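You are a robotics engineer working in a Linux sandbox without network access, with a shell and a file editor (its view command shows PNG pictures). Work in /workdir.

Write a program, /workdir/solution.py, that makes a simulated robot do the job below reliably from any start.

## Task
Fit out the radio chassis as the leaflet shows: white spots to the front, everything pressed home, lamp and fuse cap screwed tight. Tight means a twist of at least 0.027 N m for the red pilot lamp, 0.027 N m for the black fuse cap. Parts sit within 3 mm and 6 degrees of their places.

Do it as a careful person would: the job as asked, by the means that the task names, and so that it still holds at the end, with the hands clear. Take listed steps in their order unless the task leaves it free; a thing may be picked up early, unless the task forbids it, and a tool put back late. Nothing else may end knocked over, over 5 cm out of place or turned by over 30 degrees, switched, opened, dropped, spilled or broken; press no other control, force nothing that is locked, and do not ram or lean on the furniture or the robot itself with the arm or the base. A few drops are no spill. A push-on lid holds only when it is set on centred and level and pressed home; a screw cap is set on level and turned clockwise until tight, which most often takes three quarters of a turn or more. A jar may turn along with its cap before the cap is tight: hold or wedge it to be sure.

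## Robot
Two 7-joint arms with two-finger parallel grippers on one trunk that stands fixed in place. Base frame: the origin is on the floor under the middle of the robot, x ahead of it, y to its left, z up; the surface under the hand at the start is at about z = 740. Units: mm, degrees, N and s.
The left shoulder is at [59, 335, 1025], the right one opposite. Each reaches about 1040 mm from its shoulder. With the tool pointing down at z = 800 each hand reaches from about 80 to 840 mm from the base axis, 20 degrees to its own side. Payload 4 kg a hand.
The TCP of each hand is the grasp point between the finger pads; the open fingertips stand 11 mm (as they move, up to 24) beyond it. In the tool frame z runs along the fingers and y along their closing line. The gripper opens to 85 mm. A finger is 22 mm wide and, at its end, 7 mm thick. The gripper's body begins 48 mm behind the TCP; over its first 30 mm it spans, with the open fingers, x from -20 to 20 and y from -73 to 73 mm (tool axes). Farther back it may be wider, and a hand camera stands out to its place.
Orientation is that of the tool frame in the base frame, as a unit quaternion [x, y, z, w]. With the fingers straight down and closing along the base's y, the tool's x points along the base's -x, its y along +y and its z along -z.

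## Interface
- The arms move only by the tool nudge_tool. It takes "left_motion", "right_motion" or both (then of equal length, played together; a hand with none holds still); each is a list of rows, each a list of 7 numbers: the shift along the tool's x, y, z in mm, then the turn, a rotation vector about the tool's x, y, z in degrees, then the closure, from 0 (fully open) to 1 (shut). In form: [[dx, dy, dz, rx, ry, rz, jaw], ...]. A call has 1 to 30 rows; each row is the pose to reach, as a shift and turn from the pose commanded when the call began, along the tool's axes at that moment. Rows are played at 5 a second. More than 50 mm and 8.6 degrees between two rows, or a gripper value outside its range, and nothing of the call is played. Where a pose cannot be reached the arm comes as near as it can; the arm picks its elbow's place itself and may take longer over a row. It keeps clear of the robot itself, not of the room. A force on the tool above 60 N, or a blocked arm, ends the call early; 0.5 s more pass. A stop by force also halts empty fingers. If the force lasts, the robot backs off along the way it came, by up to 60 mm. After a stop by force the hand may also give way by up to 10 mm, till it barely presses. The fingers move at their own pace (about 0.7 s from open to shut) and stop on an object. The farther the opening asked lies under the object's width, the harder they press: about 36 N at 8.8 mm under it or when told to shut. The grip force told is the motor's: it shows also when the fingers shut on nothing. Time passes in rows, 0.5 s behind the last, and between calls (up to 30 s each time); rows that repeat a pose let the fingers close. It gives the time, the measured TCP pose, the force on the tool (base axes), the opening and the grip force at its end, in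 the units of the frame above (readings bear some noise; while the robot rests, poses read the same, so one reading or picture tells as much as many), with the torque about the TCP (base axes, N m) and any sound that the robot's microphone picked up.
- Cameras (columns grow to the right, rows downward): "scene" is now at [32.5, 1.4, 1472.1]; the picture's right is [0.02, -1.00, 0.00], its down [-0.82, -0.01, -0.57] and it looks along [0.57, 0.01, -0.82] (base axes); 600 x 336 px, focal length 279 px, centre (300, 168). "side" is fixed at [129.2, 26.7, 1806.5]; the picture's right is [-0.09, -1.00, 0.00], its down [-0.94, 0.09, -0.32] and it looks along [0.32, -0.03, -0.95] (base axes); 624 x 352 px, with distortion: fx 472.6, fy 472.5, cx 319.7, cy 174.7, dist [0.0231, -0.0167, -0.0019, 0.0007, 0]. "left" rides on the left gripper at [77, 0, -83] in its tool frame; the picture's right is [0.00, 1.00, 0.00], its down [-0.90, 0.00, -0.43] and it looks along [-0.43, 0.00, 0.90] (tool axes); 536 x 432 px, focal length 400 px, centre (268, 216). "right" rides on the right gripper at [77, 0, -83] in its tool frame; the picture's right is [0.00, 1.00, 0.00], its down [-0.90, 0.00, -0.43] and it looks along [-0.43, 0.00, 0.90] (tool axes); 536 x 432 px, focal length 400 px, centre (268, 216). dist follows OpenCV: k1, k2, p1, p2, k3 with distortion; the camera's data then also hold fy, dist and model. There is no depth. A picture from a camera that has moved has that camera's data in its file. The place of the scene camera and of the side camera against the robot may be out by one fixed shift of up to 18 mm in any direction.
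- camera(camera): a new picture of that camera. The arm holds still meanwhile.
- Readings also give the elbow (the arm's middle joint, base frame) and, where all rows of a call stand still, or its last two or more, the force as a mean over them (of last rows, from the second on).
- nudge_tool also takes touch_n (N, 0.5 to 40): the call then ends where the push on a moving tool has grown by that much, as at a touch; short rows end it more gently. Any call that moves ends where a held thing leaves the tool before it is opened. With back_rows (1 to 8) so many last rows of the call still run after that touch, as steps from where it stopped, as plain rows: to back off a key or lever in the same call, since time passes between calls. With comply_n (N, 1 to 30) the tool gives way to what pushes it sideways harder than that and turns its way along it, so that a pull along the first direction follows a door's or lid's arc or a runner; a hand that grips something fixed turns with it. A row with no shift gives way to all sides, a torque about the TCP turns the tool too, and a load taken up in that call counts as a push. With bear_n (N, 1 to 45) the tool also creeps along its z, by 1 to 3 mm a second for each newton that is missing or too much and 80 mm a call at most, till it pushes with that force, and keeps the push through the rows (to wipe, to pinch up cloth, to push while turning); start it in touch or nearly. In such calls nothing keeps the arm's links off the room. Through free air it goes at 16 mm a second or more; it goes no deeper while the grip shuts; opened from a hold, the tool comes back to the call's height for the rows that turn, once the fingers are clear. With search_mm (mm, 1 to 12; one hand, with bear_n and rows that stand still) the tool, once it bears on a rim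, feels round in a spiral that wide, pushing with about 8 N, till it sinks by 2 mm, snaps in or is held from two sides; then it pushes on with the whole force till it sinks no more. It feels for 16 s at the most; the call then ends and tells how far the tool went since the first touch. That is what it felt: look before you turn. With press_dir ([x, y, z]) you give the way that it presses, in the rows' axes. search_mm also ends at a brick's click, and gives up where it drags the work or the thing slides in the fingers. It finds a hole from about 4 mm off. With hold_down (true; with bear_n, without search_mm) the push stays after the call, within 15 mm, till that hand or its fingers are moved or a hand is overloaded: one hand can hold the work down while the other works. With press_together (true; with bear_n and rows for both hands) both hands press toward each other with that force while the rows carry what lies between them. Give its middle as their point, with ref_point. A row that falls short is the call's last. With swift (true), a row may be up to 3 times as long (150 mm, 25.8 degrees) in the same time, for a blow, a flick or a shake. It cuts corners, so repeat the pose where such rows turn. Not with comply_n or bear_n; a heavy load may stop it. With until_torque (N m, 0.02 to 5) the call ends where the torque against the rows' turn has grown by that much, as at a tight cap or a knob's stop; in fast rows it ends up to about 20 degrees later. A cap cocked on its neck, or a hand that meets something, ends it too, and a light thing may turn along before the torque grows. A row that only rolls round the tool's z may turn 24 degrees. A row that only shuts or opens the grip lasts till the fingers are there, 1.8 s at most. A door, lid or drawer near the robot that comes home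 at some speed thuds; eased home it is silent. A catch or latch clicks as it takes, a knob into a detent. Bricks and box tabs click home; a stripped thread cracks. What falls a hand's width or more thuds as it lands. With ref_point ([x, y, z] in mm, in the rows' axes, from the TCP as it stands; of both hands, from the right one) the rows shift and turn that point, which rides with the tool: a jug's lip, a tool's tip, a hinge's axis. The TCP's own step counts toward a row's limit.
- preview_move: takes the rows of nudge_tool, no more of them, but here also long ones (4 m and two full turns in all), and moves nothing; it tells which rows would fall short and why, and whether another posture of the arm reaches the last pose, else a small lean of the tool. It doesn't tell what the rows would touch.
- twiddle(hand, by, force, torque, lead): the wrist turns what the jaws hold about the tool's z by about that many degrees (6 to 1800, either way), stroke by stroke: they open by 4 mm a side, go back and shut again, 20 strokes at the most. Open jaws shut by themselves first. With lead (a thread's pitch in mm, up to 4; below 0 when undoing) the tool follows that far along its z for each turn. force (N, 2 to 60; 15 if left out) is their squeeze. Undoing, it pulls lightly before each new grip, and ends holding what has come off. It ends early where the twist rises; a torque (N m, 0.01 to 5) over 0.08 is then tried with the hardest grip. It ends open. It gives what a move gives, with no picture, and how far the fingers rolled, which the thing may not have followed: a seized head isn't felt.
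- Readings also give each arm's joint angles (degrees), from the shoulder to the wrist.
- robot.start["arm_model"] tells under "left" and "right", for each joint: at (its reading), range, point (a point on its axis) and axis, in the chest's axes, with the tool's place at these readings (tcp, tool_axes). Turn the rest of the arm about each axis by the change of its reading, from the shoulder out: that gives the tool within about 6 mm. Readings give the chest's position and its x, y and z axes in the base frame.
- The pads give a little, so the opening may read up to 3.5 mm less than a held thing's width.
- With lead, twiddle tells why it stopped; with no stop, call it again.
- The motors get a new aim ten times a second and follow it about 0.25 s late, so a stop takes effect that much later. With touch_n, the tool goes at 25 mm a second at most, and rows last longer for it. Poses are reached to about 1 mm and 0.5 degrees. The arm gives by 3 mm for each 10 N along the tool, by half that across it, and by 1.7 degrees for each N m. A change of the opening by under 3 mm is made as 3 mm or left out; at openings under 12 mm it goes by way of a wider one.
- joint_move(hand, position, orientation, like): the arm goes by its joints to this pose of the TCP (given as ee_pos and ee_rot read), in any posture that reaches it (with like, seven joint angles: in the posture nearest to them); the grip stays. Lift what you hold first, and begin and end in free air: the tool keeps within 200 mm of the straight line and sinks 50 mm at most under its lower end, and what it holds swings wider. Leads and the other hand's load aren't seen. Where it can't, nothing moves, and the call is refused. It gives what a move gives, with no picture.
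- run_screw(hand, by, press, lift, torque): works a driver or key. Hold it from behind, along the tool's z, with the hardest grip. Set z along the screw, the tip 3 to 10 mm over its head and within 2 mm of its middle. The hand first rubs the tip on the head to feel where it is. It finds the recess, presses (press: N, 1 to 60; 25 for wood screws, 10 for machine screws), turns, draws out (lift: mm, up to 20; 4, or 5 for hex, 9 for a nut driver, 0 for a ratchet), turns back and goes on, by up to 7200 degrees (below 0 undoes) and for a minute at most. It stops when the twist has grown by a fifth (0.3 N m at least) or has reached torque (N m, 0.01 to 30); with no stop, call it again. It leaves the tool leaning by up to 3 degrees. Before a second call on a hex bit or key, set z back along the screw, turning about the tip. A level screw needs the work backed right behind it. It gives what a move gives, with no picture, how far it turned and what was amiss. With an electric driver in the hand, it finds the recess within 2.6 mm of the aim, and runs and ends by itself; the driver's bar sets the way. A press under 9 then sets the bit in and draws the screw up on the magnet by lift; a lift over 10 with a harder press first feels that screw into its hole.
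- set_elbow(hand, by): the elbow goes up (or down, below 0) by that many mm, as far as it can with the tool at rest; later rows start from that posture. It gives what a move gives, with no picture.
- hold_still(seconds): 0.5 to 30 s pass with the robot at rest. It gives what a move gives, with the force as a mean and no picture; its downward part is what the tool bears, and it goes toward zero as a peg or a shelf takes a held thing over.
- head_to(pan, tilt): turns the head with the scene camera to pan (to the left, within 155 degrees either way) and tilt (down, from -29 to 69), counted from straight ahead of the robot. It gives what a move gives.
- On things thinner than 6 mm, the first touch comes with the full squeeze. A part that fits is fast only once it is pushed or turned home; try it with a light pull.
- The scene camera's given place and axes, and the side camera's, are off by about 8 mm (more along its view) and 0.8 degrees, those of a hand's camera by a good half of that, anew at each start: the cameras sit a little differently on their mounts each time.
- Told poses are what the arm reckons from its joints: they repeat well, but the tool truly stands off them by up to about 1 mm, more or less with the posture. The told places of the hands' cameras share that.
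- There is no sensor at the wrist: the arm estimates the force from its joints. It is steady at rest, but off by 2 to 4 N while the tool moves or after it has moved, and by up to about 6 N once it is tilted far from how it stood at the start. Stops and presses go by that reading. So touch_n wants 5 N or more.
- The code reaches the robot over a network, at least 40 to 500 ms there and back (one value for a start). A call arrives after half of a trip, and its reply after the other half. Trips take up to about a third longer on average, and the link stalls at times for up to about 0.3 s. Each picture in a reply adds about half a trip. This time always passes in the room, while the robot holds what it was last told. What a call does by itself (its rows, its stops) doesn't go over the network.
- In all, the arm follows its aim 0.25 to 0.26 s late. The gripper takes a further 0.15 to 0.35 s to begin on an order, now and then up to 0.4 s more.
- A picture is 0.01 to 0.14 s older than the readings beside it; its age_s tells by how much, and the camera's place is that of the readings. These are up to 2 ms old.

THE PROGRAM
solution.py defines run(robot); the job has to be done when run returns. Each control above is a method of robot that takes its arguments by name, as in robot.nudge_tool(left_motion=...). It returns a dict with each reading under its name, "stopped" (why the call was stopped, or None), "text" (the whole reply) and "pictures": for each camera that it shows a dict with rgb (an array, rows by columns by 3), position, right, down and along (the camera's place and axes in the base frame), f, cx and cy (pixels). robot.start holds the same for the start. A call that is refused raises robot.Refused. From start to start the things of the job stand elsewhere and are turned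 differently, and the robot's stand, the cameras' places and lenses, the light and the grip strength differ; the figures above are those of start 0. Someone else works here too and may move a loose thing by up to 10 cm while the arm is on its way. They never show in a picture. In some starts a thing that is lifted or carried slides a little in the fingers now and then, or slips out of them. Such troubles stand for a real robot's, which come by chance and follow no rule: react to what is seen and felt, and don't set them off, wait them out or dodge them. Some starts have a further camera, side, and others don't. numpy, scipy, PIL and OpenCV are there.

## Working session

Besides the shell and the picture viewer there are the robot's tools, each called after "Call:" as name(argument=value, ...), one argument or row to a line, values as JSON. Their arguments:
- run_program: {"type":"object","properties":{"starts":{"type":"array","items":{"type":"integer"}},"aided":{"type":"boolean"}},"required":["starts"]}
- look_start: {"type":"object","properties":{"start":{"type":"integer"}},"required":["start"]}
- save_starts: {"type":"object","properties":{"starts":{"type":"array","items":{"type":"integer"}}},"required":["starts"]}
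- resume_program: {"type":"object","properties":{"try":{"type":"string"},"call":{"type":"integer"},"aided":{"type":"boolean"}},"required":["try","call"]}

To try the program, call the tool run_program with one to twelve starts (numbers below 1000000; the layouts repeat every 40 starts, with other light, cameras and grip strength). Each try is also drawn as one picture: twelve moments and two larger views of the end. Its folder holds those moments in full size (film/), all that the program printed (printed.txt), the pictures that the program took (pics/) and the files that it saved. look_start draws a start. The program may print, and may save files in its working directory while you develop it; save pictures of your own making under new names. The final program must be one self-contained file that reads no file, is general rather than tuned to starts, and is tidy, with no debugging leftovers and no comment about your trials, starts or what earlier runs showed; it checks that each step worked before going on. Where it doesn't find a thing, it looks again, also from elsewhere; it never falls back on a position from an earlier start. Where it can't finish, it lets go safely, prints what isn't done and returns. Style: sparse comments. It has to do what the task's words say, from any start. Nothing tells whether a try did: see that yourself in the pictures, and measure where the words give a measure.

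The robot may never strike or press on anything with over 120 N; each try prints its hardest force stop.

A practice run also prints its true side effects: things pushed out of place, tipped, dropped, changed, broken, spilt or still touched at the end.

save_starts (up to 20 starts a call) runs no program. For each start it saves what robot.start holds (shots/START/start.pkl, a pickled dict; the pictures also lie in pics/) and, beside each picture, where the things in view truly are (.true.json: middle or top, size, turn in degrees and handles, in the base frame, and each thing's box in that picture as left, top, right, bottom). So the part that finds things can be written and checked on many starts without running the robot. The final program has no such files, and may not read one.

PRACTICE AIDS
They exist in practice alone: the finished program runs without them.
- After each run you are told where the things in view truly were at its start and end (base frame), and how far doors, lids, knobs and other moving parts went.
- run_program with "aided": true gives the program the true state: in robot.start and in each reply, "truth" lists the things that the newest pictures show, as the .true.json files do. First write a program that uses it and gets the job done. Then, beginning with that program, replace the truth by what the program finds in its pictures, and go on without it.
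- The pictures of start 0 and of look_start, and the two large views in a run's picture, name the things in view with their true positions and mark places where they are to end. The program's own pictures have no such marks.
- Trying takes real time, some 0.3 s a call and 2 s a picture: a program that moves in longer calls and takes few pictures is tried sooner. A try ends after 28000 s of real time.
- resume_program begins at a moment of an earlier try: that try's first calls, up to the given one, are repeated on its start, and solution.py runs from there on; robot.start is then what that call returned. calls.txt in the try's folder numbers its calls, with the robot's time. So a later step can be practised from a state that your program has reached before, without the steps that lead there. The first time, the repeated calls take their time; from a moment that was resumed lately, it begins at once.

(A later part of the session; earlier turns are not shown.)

```bash
cd /workdir && cat src/c_view.py src/d_find.py
```

```text
# ---------------------------------------------------------------- pictures

class View:
    """A picture with the place of its camera."""

    def __init__(self, picture, mount_error=np.zeros(6), gain=np.ones(3), fingers=None):
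        self.f, self.c = picture["f"], np.array([picture["cx"], picture["cy"]]) - 0.5
        self.raw = np.asarray(picture["rgb"], np.float32)
        if picture.get("dist") is not None:
            lens, ideal = (np.array([[self.f, 0, self.c[0]], [0, fy, self.c[1]], [0, 0, 1]])
                           for fy in (picture["fy"], self.f))
            self.raw = cv2.undistort(self.raw, lens, np.asarray(picture["dist"], float), None, ideal)
        self.size = np.array(self.raw.shape[1::-1])
        self.told = shift(*picture["position"])
        self.told[:3, :3] = np.transpose([picture["right"], picture["down"], picture["along"]])
        self.fingers = fingers
        self.correct(mount_error, gain)

    def correct(self, mount_error, gain):
        self.pose = self.told @ nudged(mount_error)
        self.eye = self.pose[:3, 3]
        self.rgb = self.raw * np.float32(gain)
        self.smooth = cv2.GaussianBlur(self.rgb, (0, 0), 0.7)
        self.chroma, self.maps = chroma(self.smooth), {}

    def project(self, points, pose=None):
        local = to_local(self.pose if pose is None else pose, points)
        return local[..., :2] / np.maximum(local[..., 2:], 1) * self.f + self.c

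    def on_level(self, pixels, z):
        flat = (np.asarray(pixels, float) - self.c) / self.f
        ray = flat @ self.pose[:3, :2].T + self.pose[:3, 2]
        return self.eye + ray * (z - self.eye[2]) / np.minimum(ray[..., 2:], -1e-3)

    @staticmethod
    def sample(image, pixels):
        """image at an array of pixels with two leading dimensions."""
        return cv2.remap(image, pixels.astype(np.float32), None, cv2.INTER_LINEAR, borderMode=cv2.BORDER_REPLICATE)

    def sees(self, points, solids=()):
        pixels = self.project(points)
        seen = ((pixels > 2) & (pixels < self.size - 3)).all(-1)
        if self.fingers:
            seen[seen] = ~self.fingers.hides(points[seen], self.eye, 0.8)
        for solid in solids:
            seen[seen] = ~solid.hides(points[seen], self.eye)
        return seen

    def likeness(self, material):
        if material not in self.maps:
            shade, gloss, hue, brightness = map(np.float32, MATERIALS[material])
            spread = np.array([hue, hue, brightness])
            offset, run = (self.chroma - shade) / spread, (gloss - shade) / spread
            offset -= np.clip(offset @ run / (run @ run), 0, 1)[..., None] * run
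            self.maps[material] = 1 / (1 + ((offset * offset) @ np.ones(3, np.float32) / 5) ** 2)
        return self.maps[material]

    @cached_property
    def glints(self):
        """Per pixel, 1 beside something thin and bright, down to -0.3 where there is nothing like it."""
        glint = cv2.morphologyEx(np.log(self.smooth.min(-1) + 15), cv2.MORPH_TOPHAT, np.ones((9, 9)))
        return cv2.blur(cv2.dilate(np.clip(glint * 3 - 0.5, -0.3, 1), np.ones((3, 3))), (3, 3))

    def evidence(self, material):
        """Per pixel, from 1 where it shows the material to -1 where it shows bare furniture."""
        ground = np.max([self.likeness(m) for m in ("baize", "wood", "enamel")], 0)
        if material == "mirror":
            return 0.5 - 0.3 * ground
        if material == "glass":
            return (0.9 - ground * 1.2) * (np.linalg.norm(self.chroma[..., :2], axis=-1) < 0.42)
        return self.likeness(material) - ground

    def paint(self, image, points, value, rim=3):
        """Fills the outline of a convex body."""
        points = points[to_local(self.pose, points)[:, 2] > 10]
        if len(points) > 2:
            outline = cv2.convexHull(self.project(points).round().astype(np.int32))
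            cv2.polylines(cv2.fillConvexPoly(image, outline, value), [outline], True, value, rim)


def level_grid(pose, half, cell):
    """Points of a level grid round a pose; rows run along its y, columns along its x."""
    x, y = np.meshgrid(*(np.arange(-int(h / cell), int(h / cell) + 1) * cell for h in half))
    return to_world(pose, np.stack([x, y, 0 * x], -1))


def chroma(rgb):
    """Red and blue against green, and brightness, all as logarithms."""
    log = np.log(np.maximum(rgb, 0) + 6)
    return np.stack([log[..., 0] - log[..., 1], log[..., 2] - log[..., 1], log.mean(-1)], -1).astype(np.float32)


def plan_photo(views, grid, solids=()):
    """The mean chroma that the views show at a grid of points; nan where none sees."""
    total, weight = 0.0, 0.0
    for view in views:
        seen = view.sees(grid, solids)[..., None]
        total, weight = total + seen * view.sample(view.chroma, view.project(grid)), weight + seen
    return np.float32(np.where(weight > 0, total / np.maximum(weight, 1), np.nan))


def match_board(board, views, centre, reach, yaws, cell, solids=()):
    """The pose within reach of centre at which a drawing of the board fits best, and the fit."""
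    plan = level_grid(np.eye(4), board.half + 14, cell)[..., :2]
    inside = (abs(plan) < board.half).all(-1)
    drawing = np.where(inside[..., None], board.colour, BAIZE).astype(np.float32)
    for x, y, radius, colour in board.discs:
        drawing[np.linalg.norm(plan - [x, y], axis=-1) < radius] = colour
    weights = np.float32([1, 1, 0.4])
    drawing = chroma(cv2.GaussianBlur(drawing, (0, 0), 0.8)) * weights
    origin = shift(centre[0], centre[1], board.top)
    grid = level_grid(origin, [np.hypot(*board.half + 14) + reach] * 2, cell)
    photo = plan_photo(views, grid, solids) * weights
    photo = np.where(np.isnan(photo), drawing.mean((0, 1)), photo)
    best = (None, -1.0)
    for yaw in yaws:
        cells = level_grid(rz(yaw), board.half + 14 + reach, cell)[..., :2] / cell + len(grid) // 2
        scores = cv2.matchTemplate(View.sample(photo, cells), drawing, cv2.TM_CCOEFF_NORMED)
        x, y = np.meshgrid(*((np.arange(n) - (n - 1) / 2) * cell for n in scores.shape[::-1]))
        i = np.where(np.hypot(x, y) <= reach, scores, -1).argmax()
        if scores.flat[i] > best[1]:
            best = origin @ rz(yaw) @ shift(x.flat[i], y.flat[i]), float(scores.flat[i])
    return best


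def find_leaflet(views, chassis):
    """The pose behind the chassis at which there is paper inside the sheet's rim and none outside."""
    run = np.linspace(0.05, 0.95, 12)
    rim = np.array([point for t in run for point in ((1, t, 1, 0), (-1, t, -1, 0), (2 * t - 1, 1, 0, 1),
                                                     (2 * t - 1, 0, 0, -1))])
    points, outward = rim[:, [0, 1, 1]] * LEAFLET_CORNER, unit(rim[:, [2, 3, 3]] * LEAFLET_CORNER)
    pose = shift(chassis.pose[0, 3] + 180, chassis.pose[1, 3], TABLE) @ rz(-90)
    for step, count, margin in ((14, 12, 12), (4, 5, 5), (1.5, 3, 3)):
        cells = np.arange(-count, count + 1) * step
        poses = np.array([pose @ shift(x, y) @ rz(turn) for x in cells for y in cells for turn in cells[::2] / 5])
        score = 0.0
        for view in views:
            inner, outer = ((points + side * outward) @ poses[:, :3, :3].transpose(0, 2, 1) + poses[:, None, :3, 3]
                            for side in (-margin, margin))
            paper = [view.sample(view.likeness("paper"), view.project(side)) for side in (inner, outer)]
            score += ((paper[0] - paper[1]) * view.sees(inner, [chassis]) * view.sees(outer, [chassis])).sum(1)
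        pose = poses[score.argmax()]
    return pose


def find_edges(view, pixels, normals, materials, reach):
    """Offsets along the normals to the likeliest edges, and how distinct these are."""
    steps = np.arange(-reach - 1.5, reach + 1.6, 0.5)
    lines = pixels[:, None] + normals[:, None] * steps[:, None]
    sideways = normals[:, None, ::-1] * [1, -1]
    colours = sum(view.sample(view.smooth, lines + k * sideways) for k in (-1.2, 0, 1.2)) / 3
    change = np.linalg.norm(colours[:, 2:] - colours[:, :-2], axis=-1)
    inner = change[:, 1:-1]
    contrast = inner / np.sqrt(colours[:, 2:-2].mean(-1) + 20)
    peak = (inner >= change[:, :-2]) & (inner > change[:, 2:])
    merit = peak * np.sqrt(contrast) * np.exp(-0.5 * (steps[2:-2] / reach) ** 2)
    for material in set(materials) & set(MATERIALS):
        own = view.sample(view.likeness(material), lines[materials == material])
        own = np.pad(own, ((0, 0), (3, 3)), "edge")
        merit[materials == material] *= 1 + 0.7 * (own[:, :-10] - own[:, 10:])
    row, i = np.arange(len(pixels)), merit.argmax(1)
    before, at, after = change[row, i], change[row, i + 1], change[row, i + 2]
    offset = steps[2:-2][i] + 0.25 * np.clip((after - before) / (2 * at - before - after + 1e-6), -1, 1)
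    return offset, np.clip(contrast[row, i] * peak[row, i] / 0.6 - 0.35, 0, 1)


def fit_edges(views, outline, draw, spread, reaches=(5, 4, 3, 2, 1.5)):
    """Moves a model till its edges lie on those of the pictures.

    outline(view, x) gives the model's visible edges, as Shape.edges does, and
    draw(view, x, points) their pixels, for the unknowns x, which are near 0 within spread.
    Returns x, the share of edge points that found an edge, and how many there were.
    """
    spread = np.asarray(spread, float)
    x, support, count = np.zeros(len(spread)), 0.0, 0
    for reach in reaches:
        slopes, offsets, weights = [], [], []
        for view in views:
            points, tangents, materials = outline(view, x)
            if len(points) == 0:
                continue
            pixels = draw(view, x, points)
            normals = unit(draw(view, x, points + 0.3 * tangents) - pixels)[:, ::-1] * [-1, 1]
            offset, weight = find_edges(view, pixels, normals, materials, reach)
            slopes.append(np.transpose([((draw(view, x + 0.01 * d, points) - pixels) * normals).sum(1) / 0.01
                                        for d in np.eye(len(x))]))
            offsets.append(offset)
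            weights.append(weight)
        if not slopes:
            return x, 0.0, 0
        slope, offset, weight = map(np.concatenate, (slopes, offsets, weights))
        step = np.zeros(len(x))
        for scale in (0.7 * reach, 0.45 * reach, 0.3 * reach, 0.3 * reach):
            w = weight / (1 + ((offset - slope @ step) / max(scale, 0.6)) ** 2) ** 2 / 2
            step = np.linalg.solve(slope.T * w @ slope + np.diag(spread ** -2), slope.T * w @ offset - x / spread ** 2)
        x = x + step
        support, count = float(np.mean(weight * (abs(offset - slope @ step) < 0.9))), len(offset)
    return x, support, count


def board_outline(board, view, pose, solids):
    edges = board.edges()
    seen = view.sees(to_world(pose, edges[0]), solids)
    return [column[seen] for column in edges]


def refine_board(board, pose, views, solids=(), spread=(5, 5, 2)):
    def moved(x):
        return pose @ shift(x[0], x[1]) @ rz(x[2])

    outlines = {view: board_outline(board, view, pose, solids) for view in views}
    x, support, count = fit_edges(views, lambda view, x: outlines[view],
                                  lambda view, x, points: view.project(to_world(moved(x), points)), spread)
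    return moved(x), support, count


def calibrate_camera(chassis, views):
    """From views at several wrist turns: the error of the camera's mount and the chassis pose."""
    rough = {}
    for view in views:
        yaw = bearing(chassis.pose[:3, 0])
        pose, _ = match_board(chassis, [view], chassis.pose[:3, 3], 24, yaw + np.arange(-2, 2.1), 2)
        points = board_outline(chassis, view, pose, [chassis])[0]
        x, support, _ = fit_edges([view], lambda v, x: board_outline(chassis, v, pose, [chassis]),
                                  lambda v, x, p: v.project(to_world(pose @ nudged(x), p)),
                                  (6, 6, 10, 0.6, 0.6, 2), (12, 10, 8, 6, 4, 3, 2, 1.5))
        if support > 0.45:
            rough[view] = points, view.project(to_world(pose @ nudged(x), points))
    if len(rough) < 3:
        return np.zeros(6), chassis.pose, np.inf

    def chassis_pose(x):
        return chassis.pose @ shift(x[6], x[7]) @ rz(x[8])

    def misses(x):
        seen = [view.project(to_world(chassis_pose(x), points), view.told @ nudged(x)) - pixels
                for view, (points, pixels) in rough.items()]
        return np.r_[np.concatenate(seen).ravel(), x[:6] / [3, 3, 6, 0.25, 0.25, 0.25]]

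    solution = least_squares(misses, np.zeros(9), loss="soft_l1")
    return solution.x[:6], chassis_pose(solution.x), float(np.sqrt(np.mean(solution.fun ** 2)))


def colour_gain(chassis, views):
    """The factors that give the chassis its known colour."""
    grid = level_grid(chassis.pose, chassis.half - 5, 6)
    colours = [view.sample(view.raw, view.project(grid))[view.sees(grid, [chassis])] for view in views]
    return chassis.colour / np.median(np.concatenate(colours), 0)


# ---------------------------------------------------------------- recognising parts

class Matcher:
    """Rates poses of one shape by how well its colours fit the views.

    masks are 0 on the pixels that belong to other things; solids may stand before the shape.
    """

    def __init__(self, shape, views, masks, solids):
        self.shape, self.views, self.masks, self.solids = shape, views, masks, solids
        self.points = np.float32(shape.centres[:, ::2].reshape(-1, 3))
        self.normals = np.float32(shape.normals[:, ::2].reshape(-1, 3))
        self.areas = np.float32(2 * shape.areas[:, ::2].ravel())
        self.materials, self.layer = np.unique(shape.materials[:, ::2].ravel(), return_inverse=True)
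        self.beyond = np.float32(4 + 4 * (np.arange(len(self.points)) % 3))
        self.layers = {}

    def rate(self, poses):
        """The share of the shape that is seen as it should be, less what goes on beyond its outline."""
        fit, seen = np.zeros(len(poses)), np.zeros(len(poses))
        centres = poses[:, :3, 3] + self.shape.middle * poses[:, :3, 2]
        for view, mask in zip(self.views, self.masks):
            chosen = view.sees(centres + 5 * UP, self.solids)
            if not chosen.any():
                continue
            if view not in self.layers:
                self.layers[view] = np.array([view.evidence(m) * mask for m in self.materials])
            local = np.float32(inverse(view.pose) @ poses[chosen]).transpose(0, 2, 1)
            points, normals = self.points @ local[:, :3, :3] + local[:, None, 3, :3], self.normals @ local[:, :3, :3]
            facing = -np.einsum("hnk,hnk->hn", normals, points) / np.linalg.norm(local[:, None, 3, :3], axis=-1)
            rim = abs(facing) < 0.2
            points += normals * (rim * self.beyond)[..., None]
            column, row = (np.clip(points[..., k] / points[..., 2] * view.f + view.c[k] + 0.5, 0, view.size[k] - 1)
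                           .astype(int) for k in (0, 1))
            value = self.layers[view][self.layer, row, column]
            shown = facing * (facing >= 0.2)
            fit[chosen] += (shown * value - 0.8 * rim * np.maximum(value - 0.3, 0)) @ self.areas
            seen[chosen] += (shown * (0.3 + 0.7 * mask[row, column])) @ self.areas
        return fit / (seen + 0.06 * self.areas.sum())

    def improve(self, pose, manner):
        """Climbs to the best pose nearby."""
        spread = {"sunk": (2, 2, 0, 0, 0, 6), "level": (5, 5, 0, 0, 0, 12), "leaning": (4, 4, 4, 11, 11, 9)}[manner]
        chance = np.random.default_rng(0)
        middle = shift(*to_world(pose, self.shape.middle * UP))
        x, spread = np.zeros(6), np.array(spread, float)
        for _ in range(7):
            tries = x + spread * np.r_[np.zeros((1, 6)), chance.normal(size=(9 * np.count_nonzero(spread), 6))]
            moves = np.tile(np.eye(4), (len(tries), 1, 1))
            moves[:, :3, 3], moves[:, :3, :3] = tries[:, :3], Rotation.from_rotvec(tries[:, 3:], True).as_matrix()
            poses = middle @ moves @ inverse(middle) @ pose
            rating = self.rate(poses)
            order = np.argsort(-rating)
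            x, spread = tries[order[:4]].mean(0), spread * 0.68
        return poses[order[0]], rating[order[0]]


def pins_seen(shape, pose, views, solids):
    """From 1 where the views show pins at the shape's foot to -0.3 where they show none; 0 if they can't tell."""
    pins, found = to_world(pose, shape.pins), []
    for view in views:
        eye = to_local(pose, view.eye)
        jutting = (shape.base - 7) * np.hypot(*eye[:2]) > (shape.depth or shape.radius) * max(eye[2], -eye[2] / 2)
        if jutting and view.sees(pins + 3 * UP, solids).all():
            found.append(view.sample(view.glints, view.project(pins[None])).max())
    return sum(found) / (len(found) + 0.3)


def refine_part(shape, pose, views, solids, spread, frame=np.eye(4), reaches=(6, 4, 3, 2, 1.5)):
    """Fits a part's edges; spread gives its freedom along and about the axes of the frame."""
    pivot = frame.copy()
    pivot[:3, 3] = to_world(pose, shape.middle * UP)
    rest = inverse(pivot) @ pose

    def moved(x):
        return pivot @ nudged(x) @ rest

    def outline(view, x):
        edges = shape.edges(to_local(moved(x), view.eye))
        seen = view.sees(to_world(moved(x), edges[0]), solids)
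        return [column[seen] for column in edges]

    x, support, count = fit_edges(views, outline, lambda view, x, points: view.project(to_world(moved(x), points)),
                                  spread, reaches)
    fitted = moved(x)
    if not shape.depth:
        fitted = fitted @ rz(bearing(pose[:3, 0] @ fitted[:3, :3]))
    return fitted, support if count > 15 else 0.0


SPOT_TURNS = np.arange(0, 360, 1.5)


def find_spot(part, pose, view, solids, within=180):
    """The turn about the part's axis that brings the pose in line with the white spot, or None."""
    sites = [(np.array([0, -part.shape.radius_at(22.5) - 0.85, 22.5]), 5 * UP, np.array([0, -1, 0]))]
    if "copper" in part.shape.materials:
        sites.append((np.array([0, -8.5, part.shape.height + 0.95]), np.array([0, 3.5, 0]), UP))
    poses = np.array([pose @ rz(turn) for turn in SPOT_TURNS])
    across = np.array([2.5, 0, 0])
    steps = (-0.55, 0, 0.55)
    patches = [[(a, b) for b in steps] for a in (*steps, -1.9, 1.9)] + [[(a, b) for a in steps] for b in (-1.7, 1.7)]
    whiteness = 2 * np.log(view.smooth.min(-1) + 20) - np.log(view.smooth.max(-1) + 20)
    score = np.zeros(len(poses))
    for centre, along, normal in sites:
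        local = centre + np.reshape(patches, (-1, 2)) @ [across, along]
        points = local @ poses[:, :3, :3].transpose(0, 2, 1) + poses[:, None, :3, 3]
        pixels, toward = view.project(points), unit(view.eye - points[:, 4, None])
        values = view.sample(whiteness, pixels).reshape(len(poses), -1, 3).mean(-1)
        size = np.linalg.norm(pixels[:, [1, 3]] - pixels[:, [7, 5]], axis=-1).min(1)
        rays = to_local(pose, points[:, 4, None] + toward * np.arange(12, 70, 8)[:, None])
        shown = view.sees(points[:, 10::3], solids).all(-1) & (part.shape.distance(rays).min(1) > 1) & (size > 2)
        shown &= (toward[:, 0] * (poses[:, :3, :3] @ normal)).sum(-1) > 0.1
        contrast = values[:, :3].mean(1) - (values[:, 3:5].mean(1) + values[:, 5:].mean(1)) / 2
        framed = values[:, :3].mean(1) - np.maximum(values[:, 3:5].max(1), values[:, 5:].mean(1))
        best = np.argmax(framed * shown * (abs(wrap(SPOT_TURNS)) <= within))
        if framed[best] > 0.15 + within / 900 and np.take(shown, best + np.arange(-3, 4), mode="wrap").all():
            near = abs(wrap(SPOT_TURNS - SPOT_TURNS[best])) < 25
            score += np.maximum(contrast - 0.6 * contrast[best], 0) * near
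    if not score.any():
        return None
    offsets = wrap(SPOT_TURNS - SPOT_TURNS[score.argmax()])
    return wrap(SPOT_TURNS[score.argmax()] + np.average(offsets, weights=score * (abs(offsets) < 25)))
```

```bash
cd /workdir && cat src/e_bench.py src/f_plan.py
```

```text
# ---------------------------------------------------------------- the bench

EASE = ("metal", "red", "blue", "green", "yellow", "gold", "orange", "cream", "brown", "grey", "black")


class Bench:
    """What is known of the things on the table."""

    def __init__(self):
        self.chassis, self.rack, self.tray = self.boards = make_boards()
        self.leaflet = make_leaflet()
        self.steps = leaflet_steps()
        self.parts = [part for step in self.steps for part in step]
        self.table = np.zeros((0, 1, 2), np.float32)

    def solids(self, but=()):
        things = (*self.boards, self.leaflet, *self.parts)
        return [thing for thing in things if thing.pose is not None and thing not in but]

    def room(self, points, margins=0.0, but=()):
        """The least distance from the points to the table and the things on it, if under 25."""
        points, margins = np.asarray(points), np.broadcast_to(margins, len(points))
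        least = min((points[:, 2] - TABLE - margins).min(), 25)
        for solid in self.solids(but):
            low, high = solid.bounds()
            near = ((points > low - 30) & (points < high + 30)).all(1)
            if near.any():
                least = min(least, (solid.distance(points[near]) - margins[near]).min())
        return least

    def hand_room(self, pose, opening, but=()):
        points, margins = hand_points(round(opening))
        return self.room(to_world(pose, points), margins, but)

    def ground(self, point):
        return max([TABLE] + [board.top for board in self.boards if board.covers(point)])

    def holes(self):
        return to_world(self.rack.pose, [(x, y, 0) for x, y, _ in RACK_HOLES])

    def free_places(self, part, near, count=8):
        """The nearest level places with room all round for the part."""
        disc = np.concatenate([circle(0, 0, 0, (part.shape.height / 2 + 24) * share, 16)[0] for share in (0.3, 0.65, 1)])
        grid = level_grid(shift(*near[:2]), (360, 360), 24).reshape(-1, 3)
        places = []
        for place in sorted(grid, key=lambda place: np.linalg.norm(place[:2] - near[:2])):
            if len(places) < count and self.on_table(place, 90):
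                place = place + self.ground(place) * UP
                if (all(np.linalg.norm(place - other) > 80 for other in places)
                        and all(np.ptp(1 * board.covers(place + disc)) == 0 for board in self.boards)
                        and not self.chassis.covers(place) and self.room(place + disc + 14 * UP, but=[part]) > 12):
                    places.append(place)
        return places

    def seat(self, part, height, like=None):
        """The part's pose at a height in its socket, facing front or turned like a given pose."""
        yaw = 0 if like is None else bearing(like[:3, 0] @ self.chassis.pose[:3, :3])
        return self.chassis.pose @ shift(*part.socket, height) @ rz(yaw)

    def in_socket(self, part):
        foot = to_local(self.seat(part, part.entry), part.pose[:3, 3])
        return np.hypot(*foot[:2]) < 4 and foot[2] < -2 and lean(part.pose) < 6

    def doubt(self, point):
        """Has the loose parts near a point looked for again."""
        for part in self.parts:
            part.sure &= part.fitted or part.pose is not None and np.linalg.norm(part.centre - point) > 120

    def add_table(self, view):
        """Widens the table's known outline by the baize that the view shows."""
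        baize = cv2.findNonZero(cv2.erode(np.uint8(view.likeness("baize") > 0.85), np.ones((7, 7))))
        if baize is not None:
            points = np.float32(view.on_level(baize[::7], TABLE)[..., :2])
            points = points[np.linalg.norm(points[:, 0] - view.eye[:2], axis=-1) < 600]
            self.table = cv2.convexHull(np.r_[self.table, points]) if len(points) else self.table

    def on_table(self, point, margin=0.0):
        return cv2.pointPolygonTest(self.table, (float(point[0]), float(point[1])), True) > margin

    def matcher(self, part, views, held=False):
        fittings = [box for box in self.chassis.corners[1:] if np.linalg.norm(box.mean(0)[:2] - part.socket) > 5]
        fittings += [circle(x, y, 0, r, 8)[0] for x, y, r, _ in self.chassis.discs if part.kind != "plug"]
        bodies = [*to_world(self.chassis.pose, fittings), *to_world(self.leaflet.pose, self.leaflet.corners)]
        bodies += [to_world(other.pose, other.shape.hull) for other in self.parts
                   if other is not part and (other.sure or other.fitted)]
        bodies *= not held
        masks = [np.pad(np.ones(view.size[::-1] - 2, np.uint8), 1) for view in views]
        for view, mask in zip(views, masks):
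            for body in (*bodies, *to_world(view.fingers.pose, view.fingers.corners)):
                view.paint(mask, body, 0)
        return Matcher(part.shape, views, masks, [self.chassis])

    def resting_poses(self, part, view, pixel):
        """Ways in which the part could rest on the ray through a pixel, as (poses, manner)."""
        for (manner, poses, anchors), level in itertools.product(part.shape.rests, {TABLE, *(b.top for b in self.boards)}):
            for anchor in anchors:
                place = view.on_level(pixel, level + anchor) - anchor * UP
                possible = self.on_table(place, -5) or any(board.covers(place, 60) for board in self.boards)
                if manner == "leaning":
                    possible &= any(board.covers(place, 30) and board.top > level for board in self.boards)
                elif manner == "sunk" and part.kind == "plug":
                    hole = min(self.holes(), key=lambda hole: np.linalg.norm(hole - place))
                    place, possible = hole, np.linalg.norm(hole - place) < 25
                elif manner == "sunk":
                    possible = self.tray.covers(place)
                if possible and self.ground(place) == level:
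                    yield shift(*place) @ poses, manner

    def guesses(self, part, matcher, near, reach):
        """The likeliest resting poses at the patches of the part's colour, as (pose, manner)."""
        rated = {}
        for view, mask in zip(matcher.views, matcher.masks):
            patches = cv2.medianBlur(np.uint8(view.evidence(part.colour) * mask > 0.4), 3)
            _, _, sizes, pixels = cv2.connectedComponentsWithStats(patches)
            within = np.linalg.norm((view.on_level(pixels, TABLE + 35) - near)[:, :2], axis=1) < reach
            for i in [i for i in np.argsort(-sizes[:, 4]) if i and within[i] and sizes[i, 4] > 35][:10]:
                for poses, manner in self.resting_poses(part, view, pixels[i]):
                    place = (*(poses[0, :3, 3] // 6), len(poses), manner)
                    if place not in rated:
                        rating = matcher.rate(poses)
                        rated[place] = rating.max(), poses[rating.argmax()], manner
        best = []
        for _, pose, manner in sorted(rated.values(), key=lambda guess: -guess[0]):
            if len(best) < 7 and all(np.linalg.norm(pose - other) > 9 for other, _ in best):
                best.append((pose, manner))
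        return best

    def manner(self, shape, pose):
        """How a shape in the pose rests: sunk into a hole, level or leaning."""
        tilt = lean(pose)
        height = to_world(pose, shape.hull)[:, 2].min() - self.ground(to_world(pose, shape.middle * UP))
        if tilt < 4 and height < -3:
            return "sunk"
        return "level" if min(tilt, abs(tilt - shape.recline), 180 - tilt) < 4 and height < 3 else "leaning"

    def can_lean(self, part, pose):
        body = to_world(pose, part.shape.hull)
        upper = body[body[:, 2] > self.ground(to_world(pose, part.shape.middle * UP)) + 9]
        return len(upper) == 0 or self.room(upper, but=[part]) < 6 or self.chassis.covers(body).any()

    def oddness(self, part, pose):
        """How unlikely it is that the part rests in the pose."""
        manner, oddness = self.manner(part.shape, pose), 0.1 * (pose[2, 2] < -0.9)
        if manner == "leaning":
            return oddness + (0.04 if self.can_lean(part, pose) else 0.3)
        return oddness - (0.04 if manner == "sunk" else 0.05 * pose[2, 2] * (part.kind == "push"))

    def recognise(self, part, views, near, reach):
        """The best pose of the part within reach of a point, and its merit from 0 to 1."""
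        shape, matcher = part.shape, self.matcher(part, views)
        flip = shift(z=2 * shape.middle) @ ry(180)
        tries = [matcher.improve(pose, manner) for pose, manner in self.guesses(part, matcher, near, reach)]
        tries.sort(key=lambda result: -result[1])
        finalists = [pose for pose, rating in tries[:5] if rating > 0.6 * tries[0][1]]
        if part.sure:
            finalists = [part.pose, *finalists, matcher.improve(part.pose, self.manner(shape, part.pose))[0]]
        for pose in finalists[:2]:
            manner = self.manner(shape, pose)
            variants = [matcher.improve(pose, "leaning")[0]] if manner == "level" and self.can_lean(part, pose) else []
            finalists += variants + [variant @ flip for variant in (pose, *variants) if manner != "sunk"]
        if part.pose is not None and self.in_socket(part):
            finalists += [self.seat(part, height, part.pose) for height in (part.home, part.entry - 5)]
        best = None, 0.0
        for pose in finalists:
            spread = (2, 2, 2, 4, 4, 4) if self.manner(shape, pose) == "leaning" else (2, 2, 0.3, 0.6, 0.6, 4)
            pose, support = refine_part(shape, pose, views, self.solids([part]), spread)
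            rating = matcher.rate(pose[None])[0]
            if part.sure and (part.is_near(pose) or part.is_near(pose @ flip) and not part.studied):
                rating += 0.42
            merit = np.sqrt(max(rating, 0) * support) - self.oddness(part, pose)
            if part.kind == "plug" and lean(pose) > 45:
                merit *= 1 + 0.25 * pins_seen(shape, pose, views, self.solids([part]))
            merit -= 0.15 * np.linalg.norm((pose[:3, 3] - near)[:2] / reach) ** 4
            if merit > best[1]:
                best = pose, merit
        return best

    def is_gone(self, part, views):
        """Whether views that ought to show the part where it was show something else."""
        solids = self.solids([part])
        ends = to_world(part.pose, np.outer([part.shape.middle, part.shape.height], UP))
        views = [view for view in views if view.sees(ends + 5 * UP, solids).all()]
        if not views:
            return False
        pose, support = refine_part(part.shape, part.pose, views, solids, (1.5, 1.5, 0.5, 1, 1, 2), reaches=(4, 2, 1.5))
        return self.matcher(part, views, held=True).rate(pose[None])[0] * support < 0.05

    def review(self, views):
        for part in self.parts:
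            part.sure = part.sure and (part.fitted or not self.is_gone(part, views))

    def identify(self, parts, views, near, reach):
        """Places those of the parts that the views show; the easy ones go first and mask the rest."""
        for part in sorted(parts, key=lambda part: (EASE.index(part.colour), -part.shape.height)):
            pose, merit = self.recognise(part, views, near, reach)
            if merit > 0.35:
                part.is_seen_at(pose)


# ---------------------------------------------------------------- planning

# purpose: fit (into its socket), stand (upright, to take it anew), lay (where there is more
# room) or drag (away from a wall). grasp: the tool's pose in the part's frame.
Move = namedtuple("Move", "purpose arm part grasp width opening target cost")
PURPOSES = ("fit", "stand", "lay", "drag")
HOVER = 50.0


def grasp_turns(purpose, part, pose):
    """Turns of the tool in the part's frame that leave the jaws about level, each with its cost."""
    shape, upright = part.shape, abs(pose[2, 2]) > 0.98
    if shape.depth or upright:
        azimuths = range(0, 360, 90 if shape.depth else 15)
    else:
        azimuths = bearing(pose[2]) + np.array([0, 180])
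    turns = []
    for azimuth, pitch in itertools.product(azimuths, np.arange(-180, 180, 7.5)):
        off_spot = abs(wrap(azimuth + 90)) * (part.period == 360 and purpose == "fit")
        if purpose == "fit" and part.kind == "plug" and (off_spot > 50 or abs(pitch) > 46 or not upright):
            continue
        if purpose == "lay":
            turns.append((0, rz(azimuth) @ ry(pitch) @ rx(180)))
        elif abs(pitch) <= 60:
            turns.append((abs(pitch) + pitch ** 2 / 100 + off_spot / 4, rz(azimuth) @ ry(pitch) @ rx(180)))
    if purpose == "lay" and shape.height < 75:
        turns += [(40, rz(bearing(pose[2]) + roll) @ ry(90) @ rx(180) @ rz(end))
                  for roll in range(-30, 31, 10) for end in (90, -90)]
    return [(cost + 180 - lean(pose @ turn), turn) for cost, turn in turns
            if lean(pose @ turn) > 118 and abs((pose @ turn)[2, 1]) < 0.42]


def lying(shape, pose):
    """The part on its side on a level at the origin, with the same side up as in the pose."""
    roll = bearing(pose[2]) - wrap(bearing(pose[2]), 90) * bool(shape.depth)
    flat = ry(-shape.recline) @ rz(-roll) @ shift(z=-shape.height / 2)
    return shift(z=-to_world(flat, shape.hull)[:, 2].min()) @ flat


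def way_out(tool):
    """Up, as nearly as the jaws can go without moving toward what is between them."""
    return unit(UP - tool[2, 1] * tool[:3, 1])


class Planner:
    """Chooses the next move that brings a part nearer to its socket."""

    def __init__(self, bench, arms):
        self.bench, self.arms = bench, arms
        self.failed = []

    def by_distance(self, pose):
        return sorted(self.arms, key=lambda arm: np.linalg.norm(arm.shoulder - pose[:3, 3]))

    def plan(self, part):
        arms = self.by_distance(part.pose)
        fits = [move for arm in arms if (move := self.cheapest("fit", arm, part, part.pose))]
        if fits:
            return min(fits, key=lambda move: move.cost + 25 * (move.arm is not arms[0]))
        return self.regrasp(part) or self.drag(arms[0], part)

    def regrasp(self, part):
        return next(filter(None, (self.cheapest(purpose, arm, part, part.pose)
                                  for arm in self.by_distance(part.pose) for purpose in ("stand", "lay"))), None)

    def make_room(self, part):
        """A move that takes the nearest loose neighbour out of the way."""
        loose = [other for other in self.bench.parts if other is not part and other.pose is not None and not other.fitted]
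        near = sorted((np.linalg.norm(other.centre - part.centre), i) for i, other in enumerate(loose))
        moves = filter(None, (self.regrasp(loose[i]) for distance, i in near if distance < 100))
        return next((move for move in moves if np.linalg.norm(move.target[:2, 3] - part.centre[:2]) > 100), None)

    def leads_on(self, purpose, part, pose):
        arms = self.by_distance(pose)[:1 + (purpose == "stand")]
        return purpose == "fit" or any(self.cheapest(later, arm, part, pose, np.inf)
                                       for later in PURPOSES[:PURPOSES.index(purpose)] for arm in arms)

    def cheapest(self, purpose, arm, part, pose, margin=3.0):
        """A move whose cost is within the margin of the least, or None."""
        targets = self.targets(purpose, part, pose)
        spin = tilt_and_spin(arm.aim)[2]
        turns = [(cost + abs(wrap(bearing((pose @ turn)[:3, 0]) - spin)) / 40, turn)
                 for cost, turn in grasp_turns(purpose, part, pose)]
        best, limit, leads_on = None, np.inf, {}
        for cost, turn in sorted(turns, key=lambda turn: turn[0]):
            rough = shift(z=part.shape.grips[0]) @ turn @ shift(z=-10)
            if cost >= limit or (cost := cost + self.strain(arm, pose @ rough)) >= limit:
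                continue
            ends = []
            for extra, grasp, width, opening in self.grips(part.shape, turn):
                if cost + extra + min(ends, default=[0])[0] >= limit:
                    continue
                start = cost + extra + self.crowding(arm, pose @ grasp, opening, part)
                if start < limit and not ends:
                    ends = sorted((far + self.strain(arm, target @ rough, pose @ rough), i)
                                  for i, (far, target) in enumerate(targets) if cost + far < limit)
                for end, i in ends:
                    if start + end >= limit or list(leads_on.values()).count(False) > 20:
                        break
                    total = start + end + self.crowding(arm, targets[i][1] @ grasp, opening, part)
                    if total < limit and i not in leads_on:
                        leads_on[i] = self.leads_on(purpose, part, targets[i][1])
                    if total < limit and leads_on[i]:
                        best = Move(purpose, arm, part, grasp, width, opening, targets[i][1], total)
                        limit = total - margin
        return best

    @staticmethod
    def grips(shape, turn):
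        """Places of the fingers for a turn of the tool, as (cost, grasp, width, opening)."""
        heights = [shape.height / 2] if abs(turn[2, 1]) > 0.9 else shape.grips
        for rank, height in enumerate(heights):
            body = to_local(shift(z=height) @ turn, shape.hull)
            width = np.ptp(body[np.hypot(body[:, 0], body[:, 2]) < 12, 1])
            for depth, shallow in ((16, 0), (10, 2), (6, 6), (4, 14), (1, 20 if shape.depth else 50)):
                grasp = shift(z=height) @ turn @ shift(z=depth - tip_length(width))
                for gap, narrow in ((12, 0), (7, 8)):
                    yield 10 * rank + shallow + narrow, grasp, width, min(width + gap, 85)

    def drag(self, arm, part):
        """Sweeps a part that can't be gripped to where it can, with the fingers astride it or shut behind it."""
        bench, shape, centre = self.bench, part.shape, part.centre
        body = to_world(part.pose, shape.hull)
        upper = body[body[:, 2] > body[:, 2].min() + 9]
        least = min(bench.room(upper, but=[part]), 1) - 2
        across = bearing(part.pose[:3, 2]) + np.array([90, -90])
        ways = [(way, True) for way in across] + [(bearing(board.pose[:3, 0]) + turn, False) for board in bench.boards
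                                                  for turn in range(0, 360, 45) if board.covers(centre, 60)]
        options = []
        for (way, astride), length in itertools.product(ways, (22, 40, 70, 110)):
            ahead = rz(way)[:3, 0]
            steps = [ahead * step for step in np.linspace(0, length, length // 10 + 1)]
            if not bench.on_table(centre + steps[-1], 45) or any(bench.room(upper + s, but=[part]) < least for s in steps):
                continue
            opening = 2 * shape.radius + 6 if astride else 0
            tips = centre if astride else centre + ahead * (((body - centre) @ ahead).min() - 18)
            for height, tilt, spin in itertools.product(np.arange(centre[2] - 2, body[:, 2].max() - 4, 2),
                                                        (0, 15, -15, 30, -30), range(90, 450, 180 if astride else 90)):
                tool = tool_pose((*tips[:2], height), (0, 0, way + spin)) @ ry(tilt) @ shift(z=-tip_length(opening))
                cost = self.strain(arm, tool) + length / 3 + 30 * (not astride)
                if cost < np.inf and all(self.crowding(arm, shift(*s) @ tool, opening, part) < np.inf for s in steps):
                    travel = steps[-1] + ahead * 5 * (not astride)
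                    options.append(Move("drag", arm, part, inverse(part.pose) @ tool, 0, opening,
                                        shift(*travel) @ part.pose, cost))
                    break
        options.sort(key=lambda move: move.cost)
        return next((move for move in options[:24] if self.leads_on("drag", part, move.target)), next(iter(options), None))

    def strain(self, arm, pose, before=None):
        """The cost of a pose near the limits of the arm or near one that failed; inf if out of reach."""
        above = shift(z=HOVER + 15) @ pose
        if arm.slack(above) < 0:
            return np.inf
        q = arm.posture(pose)
        if q is None or arm.posture(above) is None:
            return np.inf
        excess = [35 - q[5], q[5] - 100, (abs(q[4]) - 70) / 2, (abs(q[6]) - 140) / 2, abs(q[2]) / 4,
                  q[3] - 125, (15 - arm.slack(above)) / 3]
        cost = np.maximum(excess, 0).sum()
        if before is not None:
            cost += abs(arm.posture(before) - q)[4:].sum() / 25
        return cost + 40 * sum(np.linalg.norm((pose - other)[:3] * [60, 60, 60, 1]) < 25 for other in self.failed)

    def crowding(self, arm, tool, opening, part):
        """The cost of little room for the hand on its way to a pose; inf if it doesn't get there."""
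        room = np.inf
        for height in (0, 14, 35):
            room = min(room, self.bench.hand_room(shift(*way_out(tool) * height) @ tool, opening, [part]))
            if room < 1:
                return np.inf
        if any(arm.posture(shift(z=height) @ tool) is None for height in (0, HOVER + 5)):
            return np.inf
        return 8 * max(2.5 - room, 0) + max(6 - room, 0) / 2

    def targets(self, purpose, part, pose):
        """Poses that the part can be brought to, each with its cost."""
        bench, shape = self.bench, part.shape
        if purpose == "fit":
            return [(0, bench.seat(part, part.home) @ rz(yaw)) for yaw in range(0, 360, part.period or 15)]
        if purpose == "stand" and part.kind == "plug":
            places = [hole for hole in bench.holes()[:-1] if bench.room([hole + 26 * UP], but=[part]) > 24]
            rest = shift(z=-shape.base)
        elif purpose == "stand":
            places, rest = bench.free_places(part, pose[:3, 3]) * (part.kind == "push"), np.eye(4)
        else:
            places, rest = bench.free_places(part, pose[:3, 3]), lying(shape, pose)
        return [(np.linalg.norm(place - pose[:3, 3]) / 40 + np.linalg.norm(place[:2] - [400, 250]) / 40,
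                 shift(*place) @ rz(yaw) @ rest) for place in places for yaw in range(0, 360, 20)]
```

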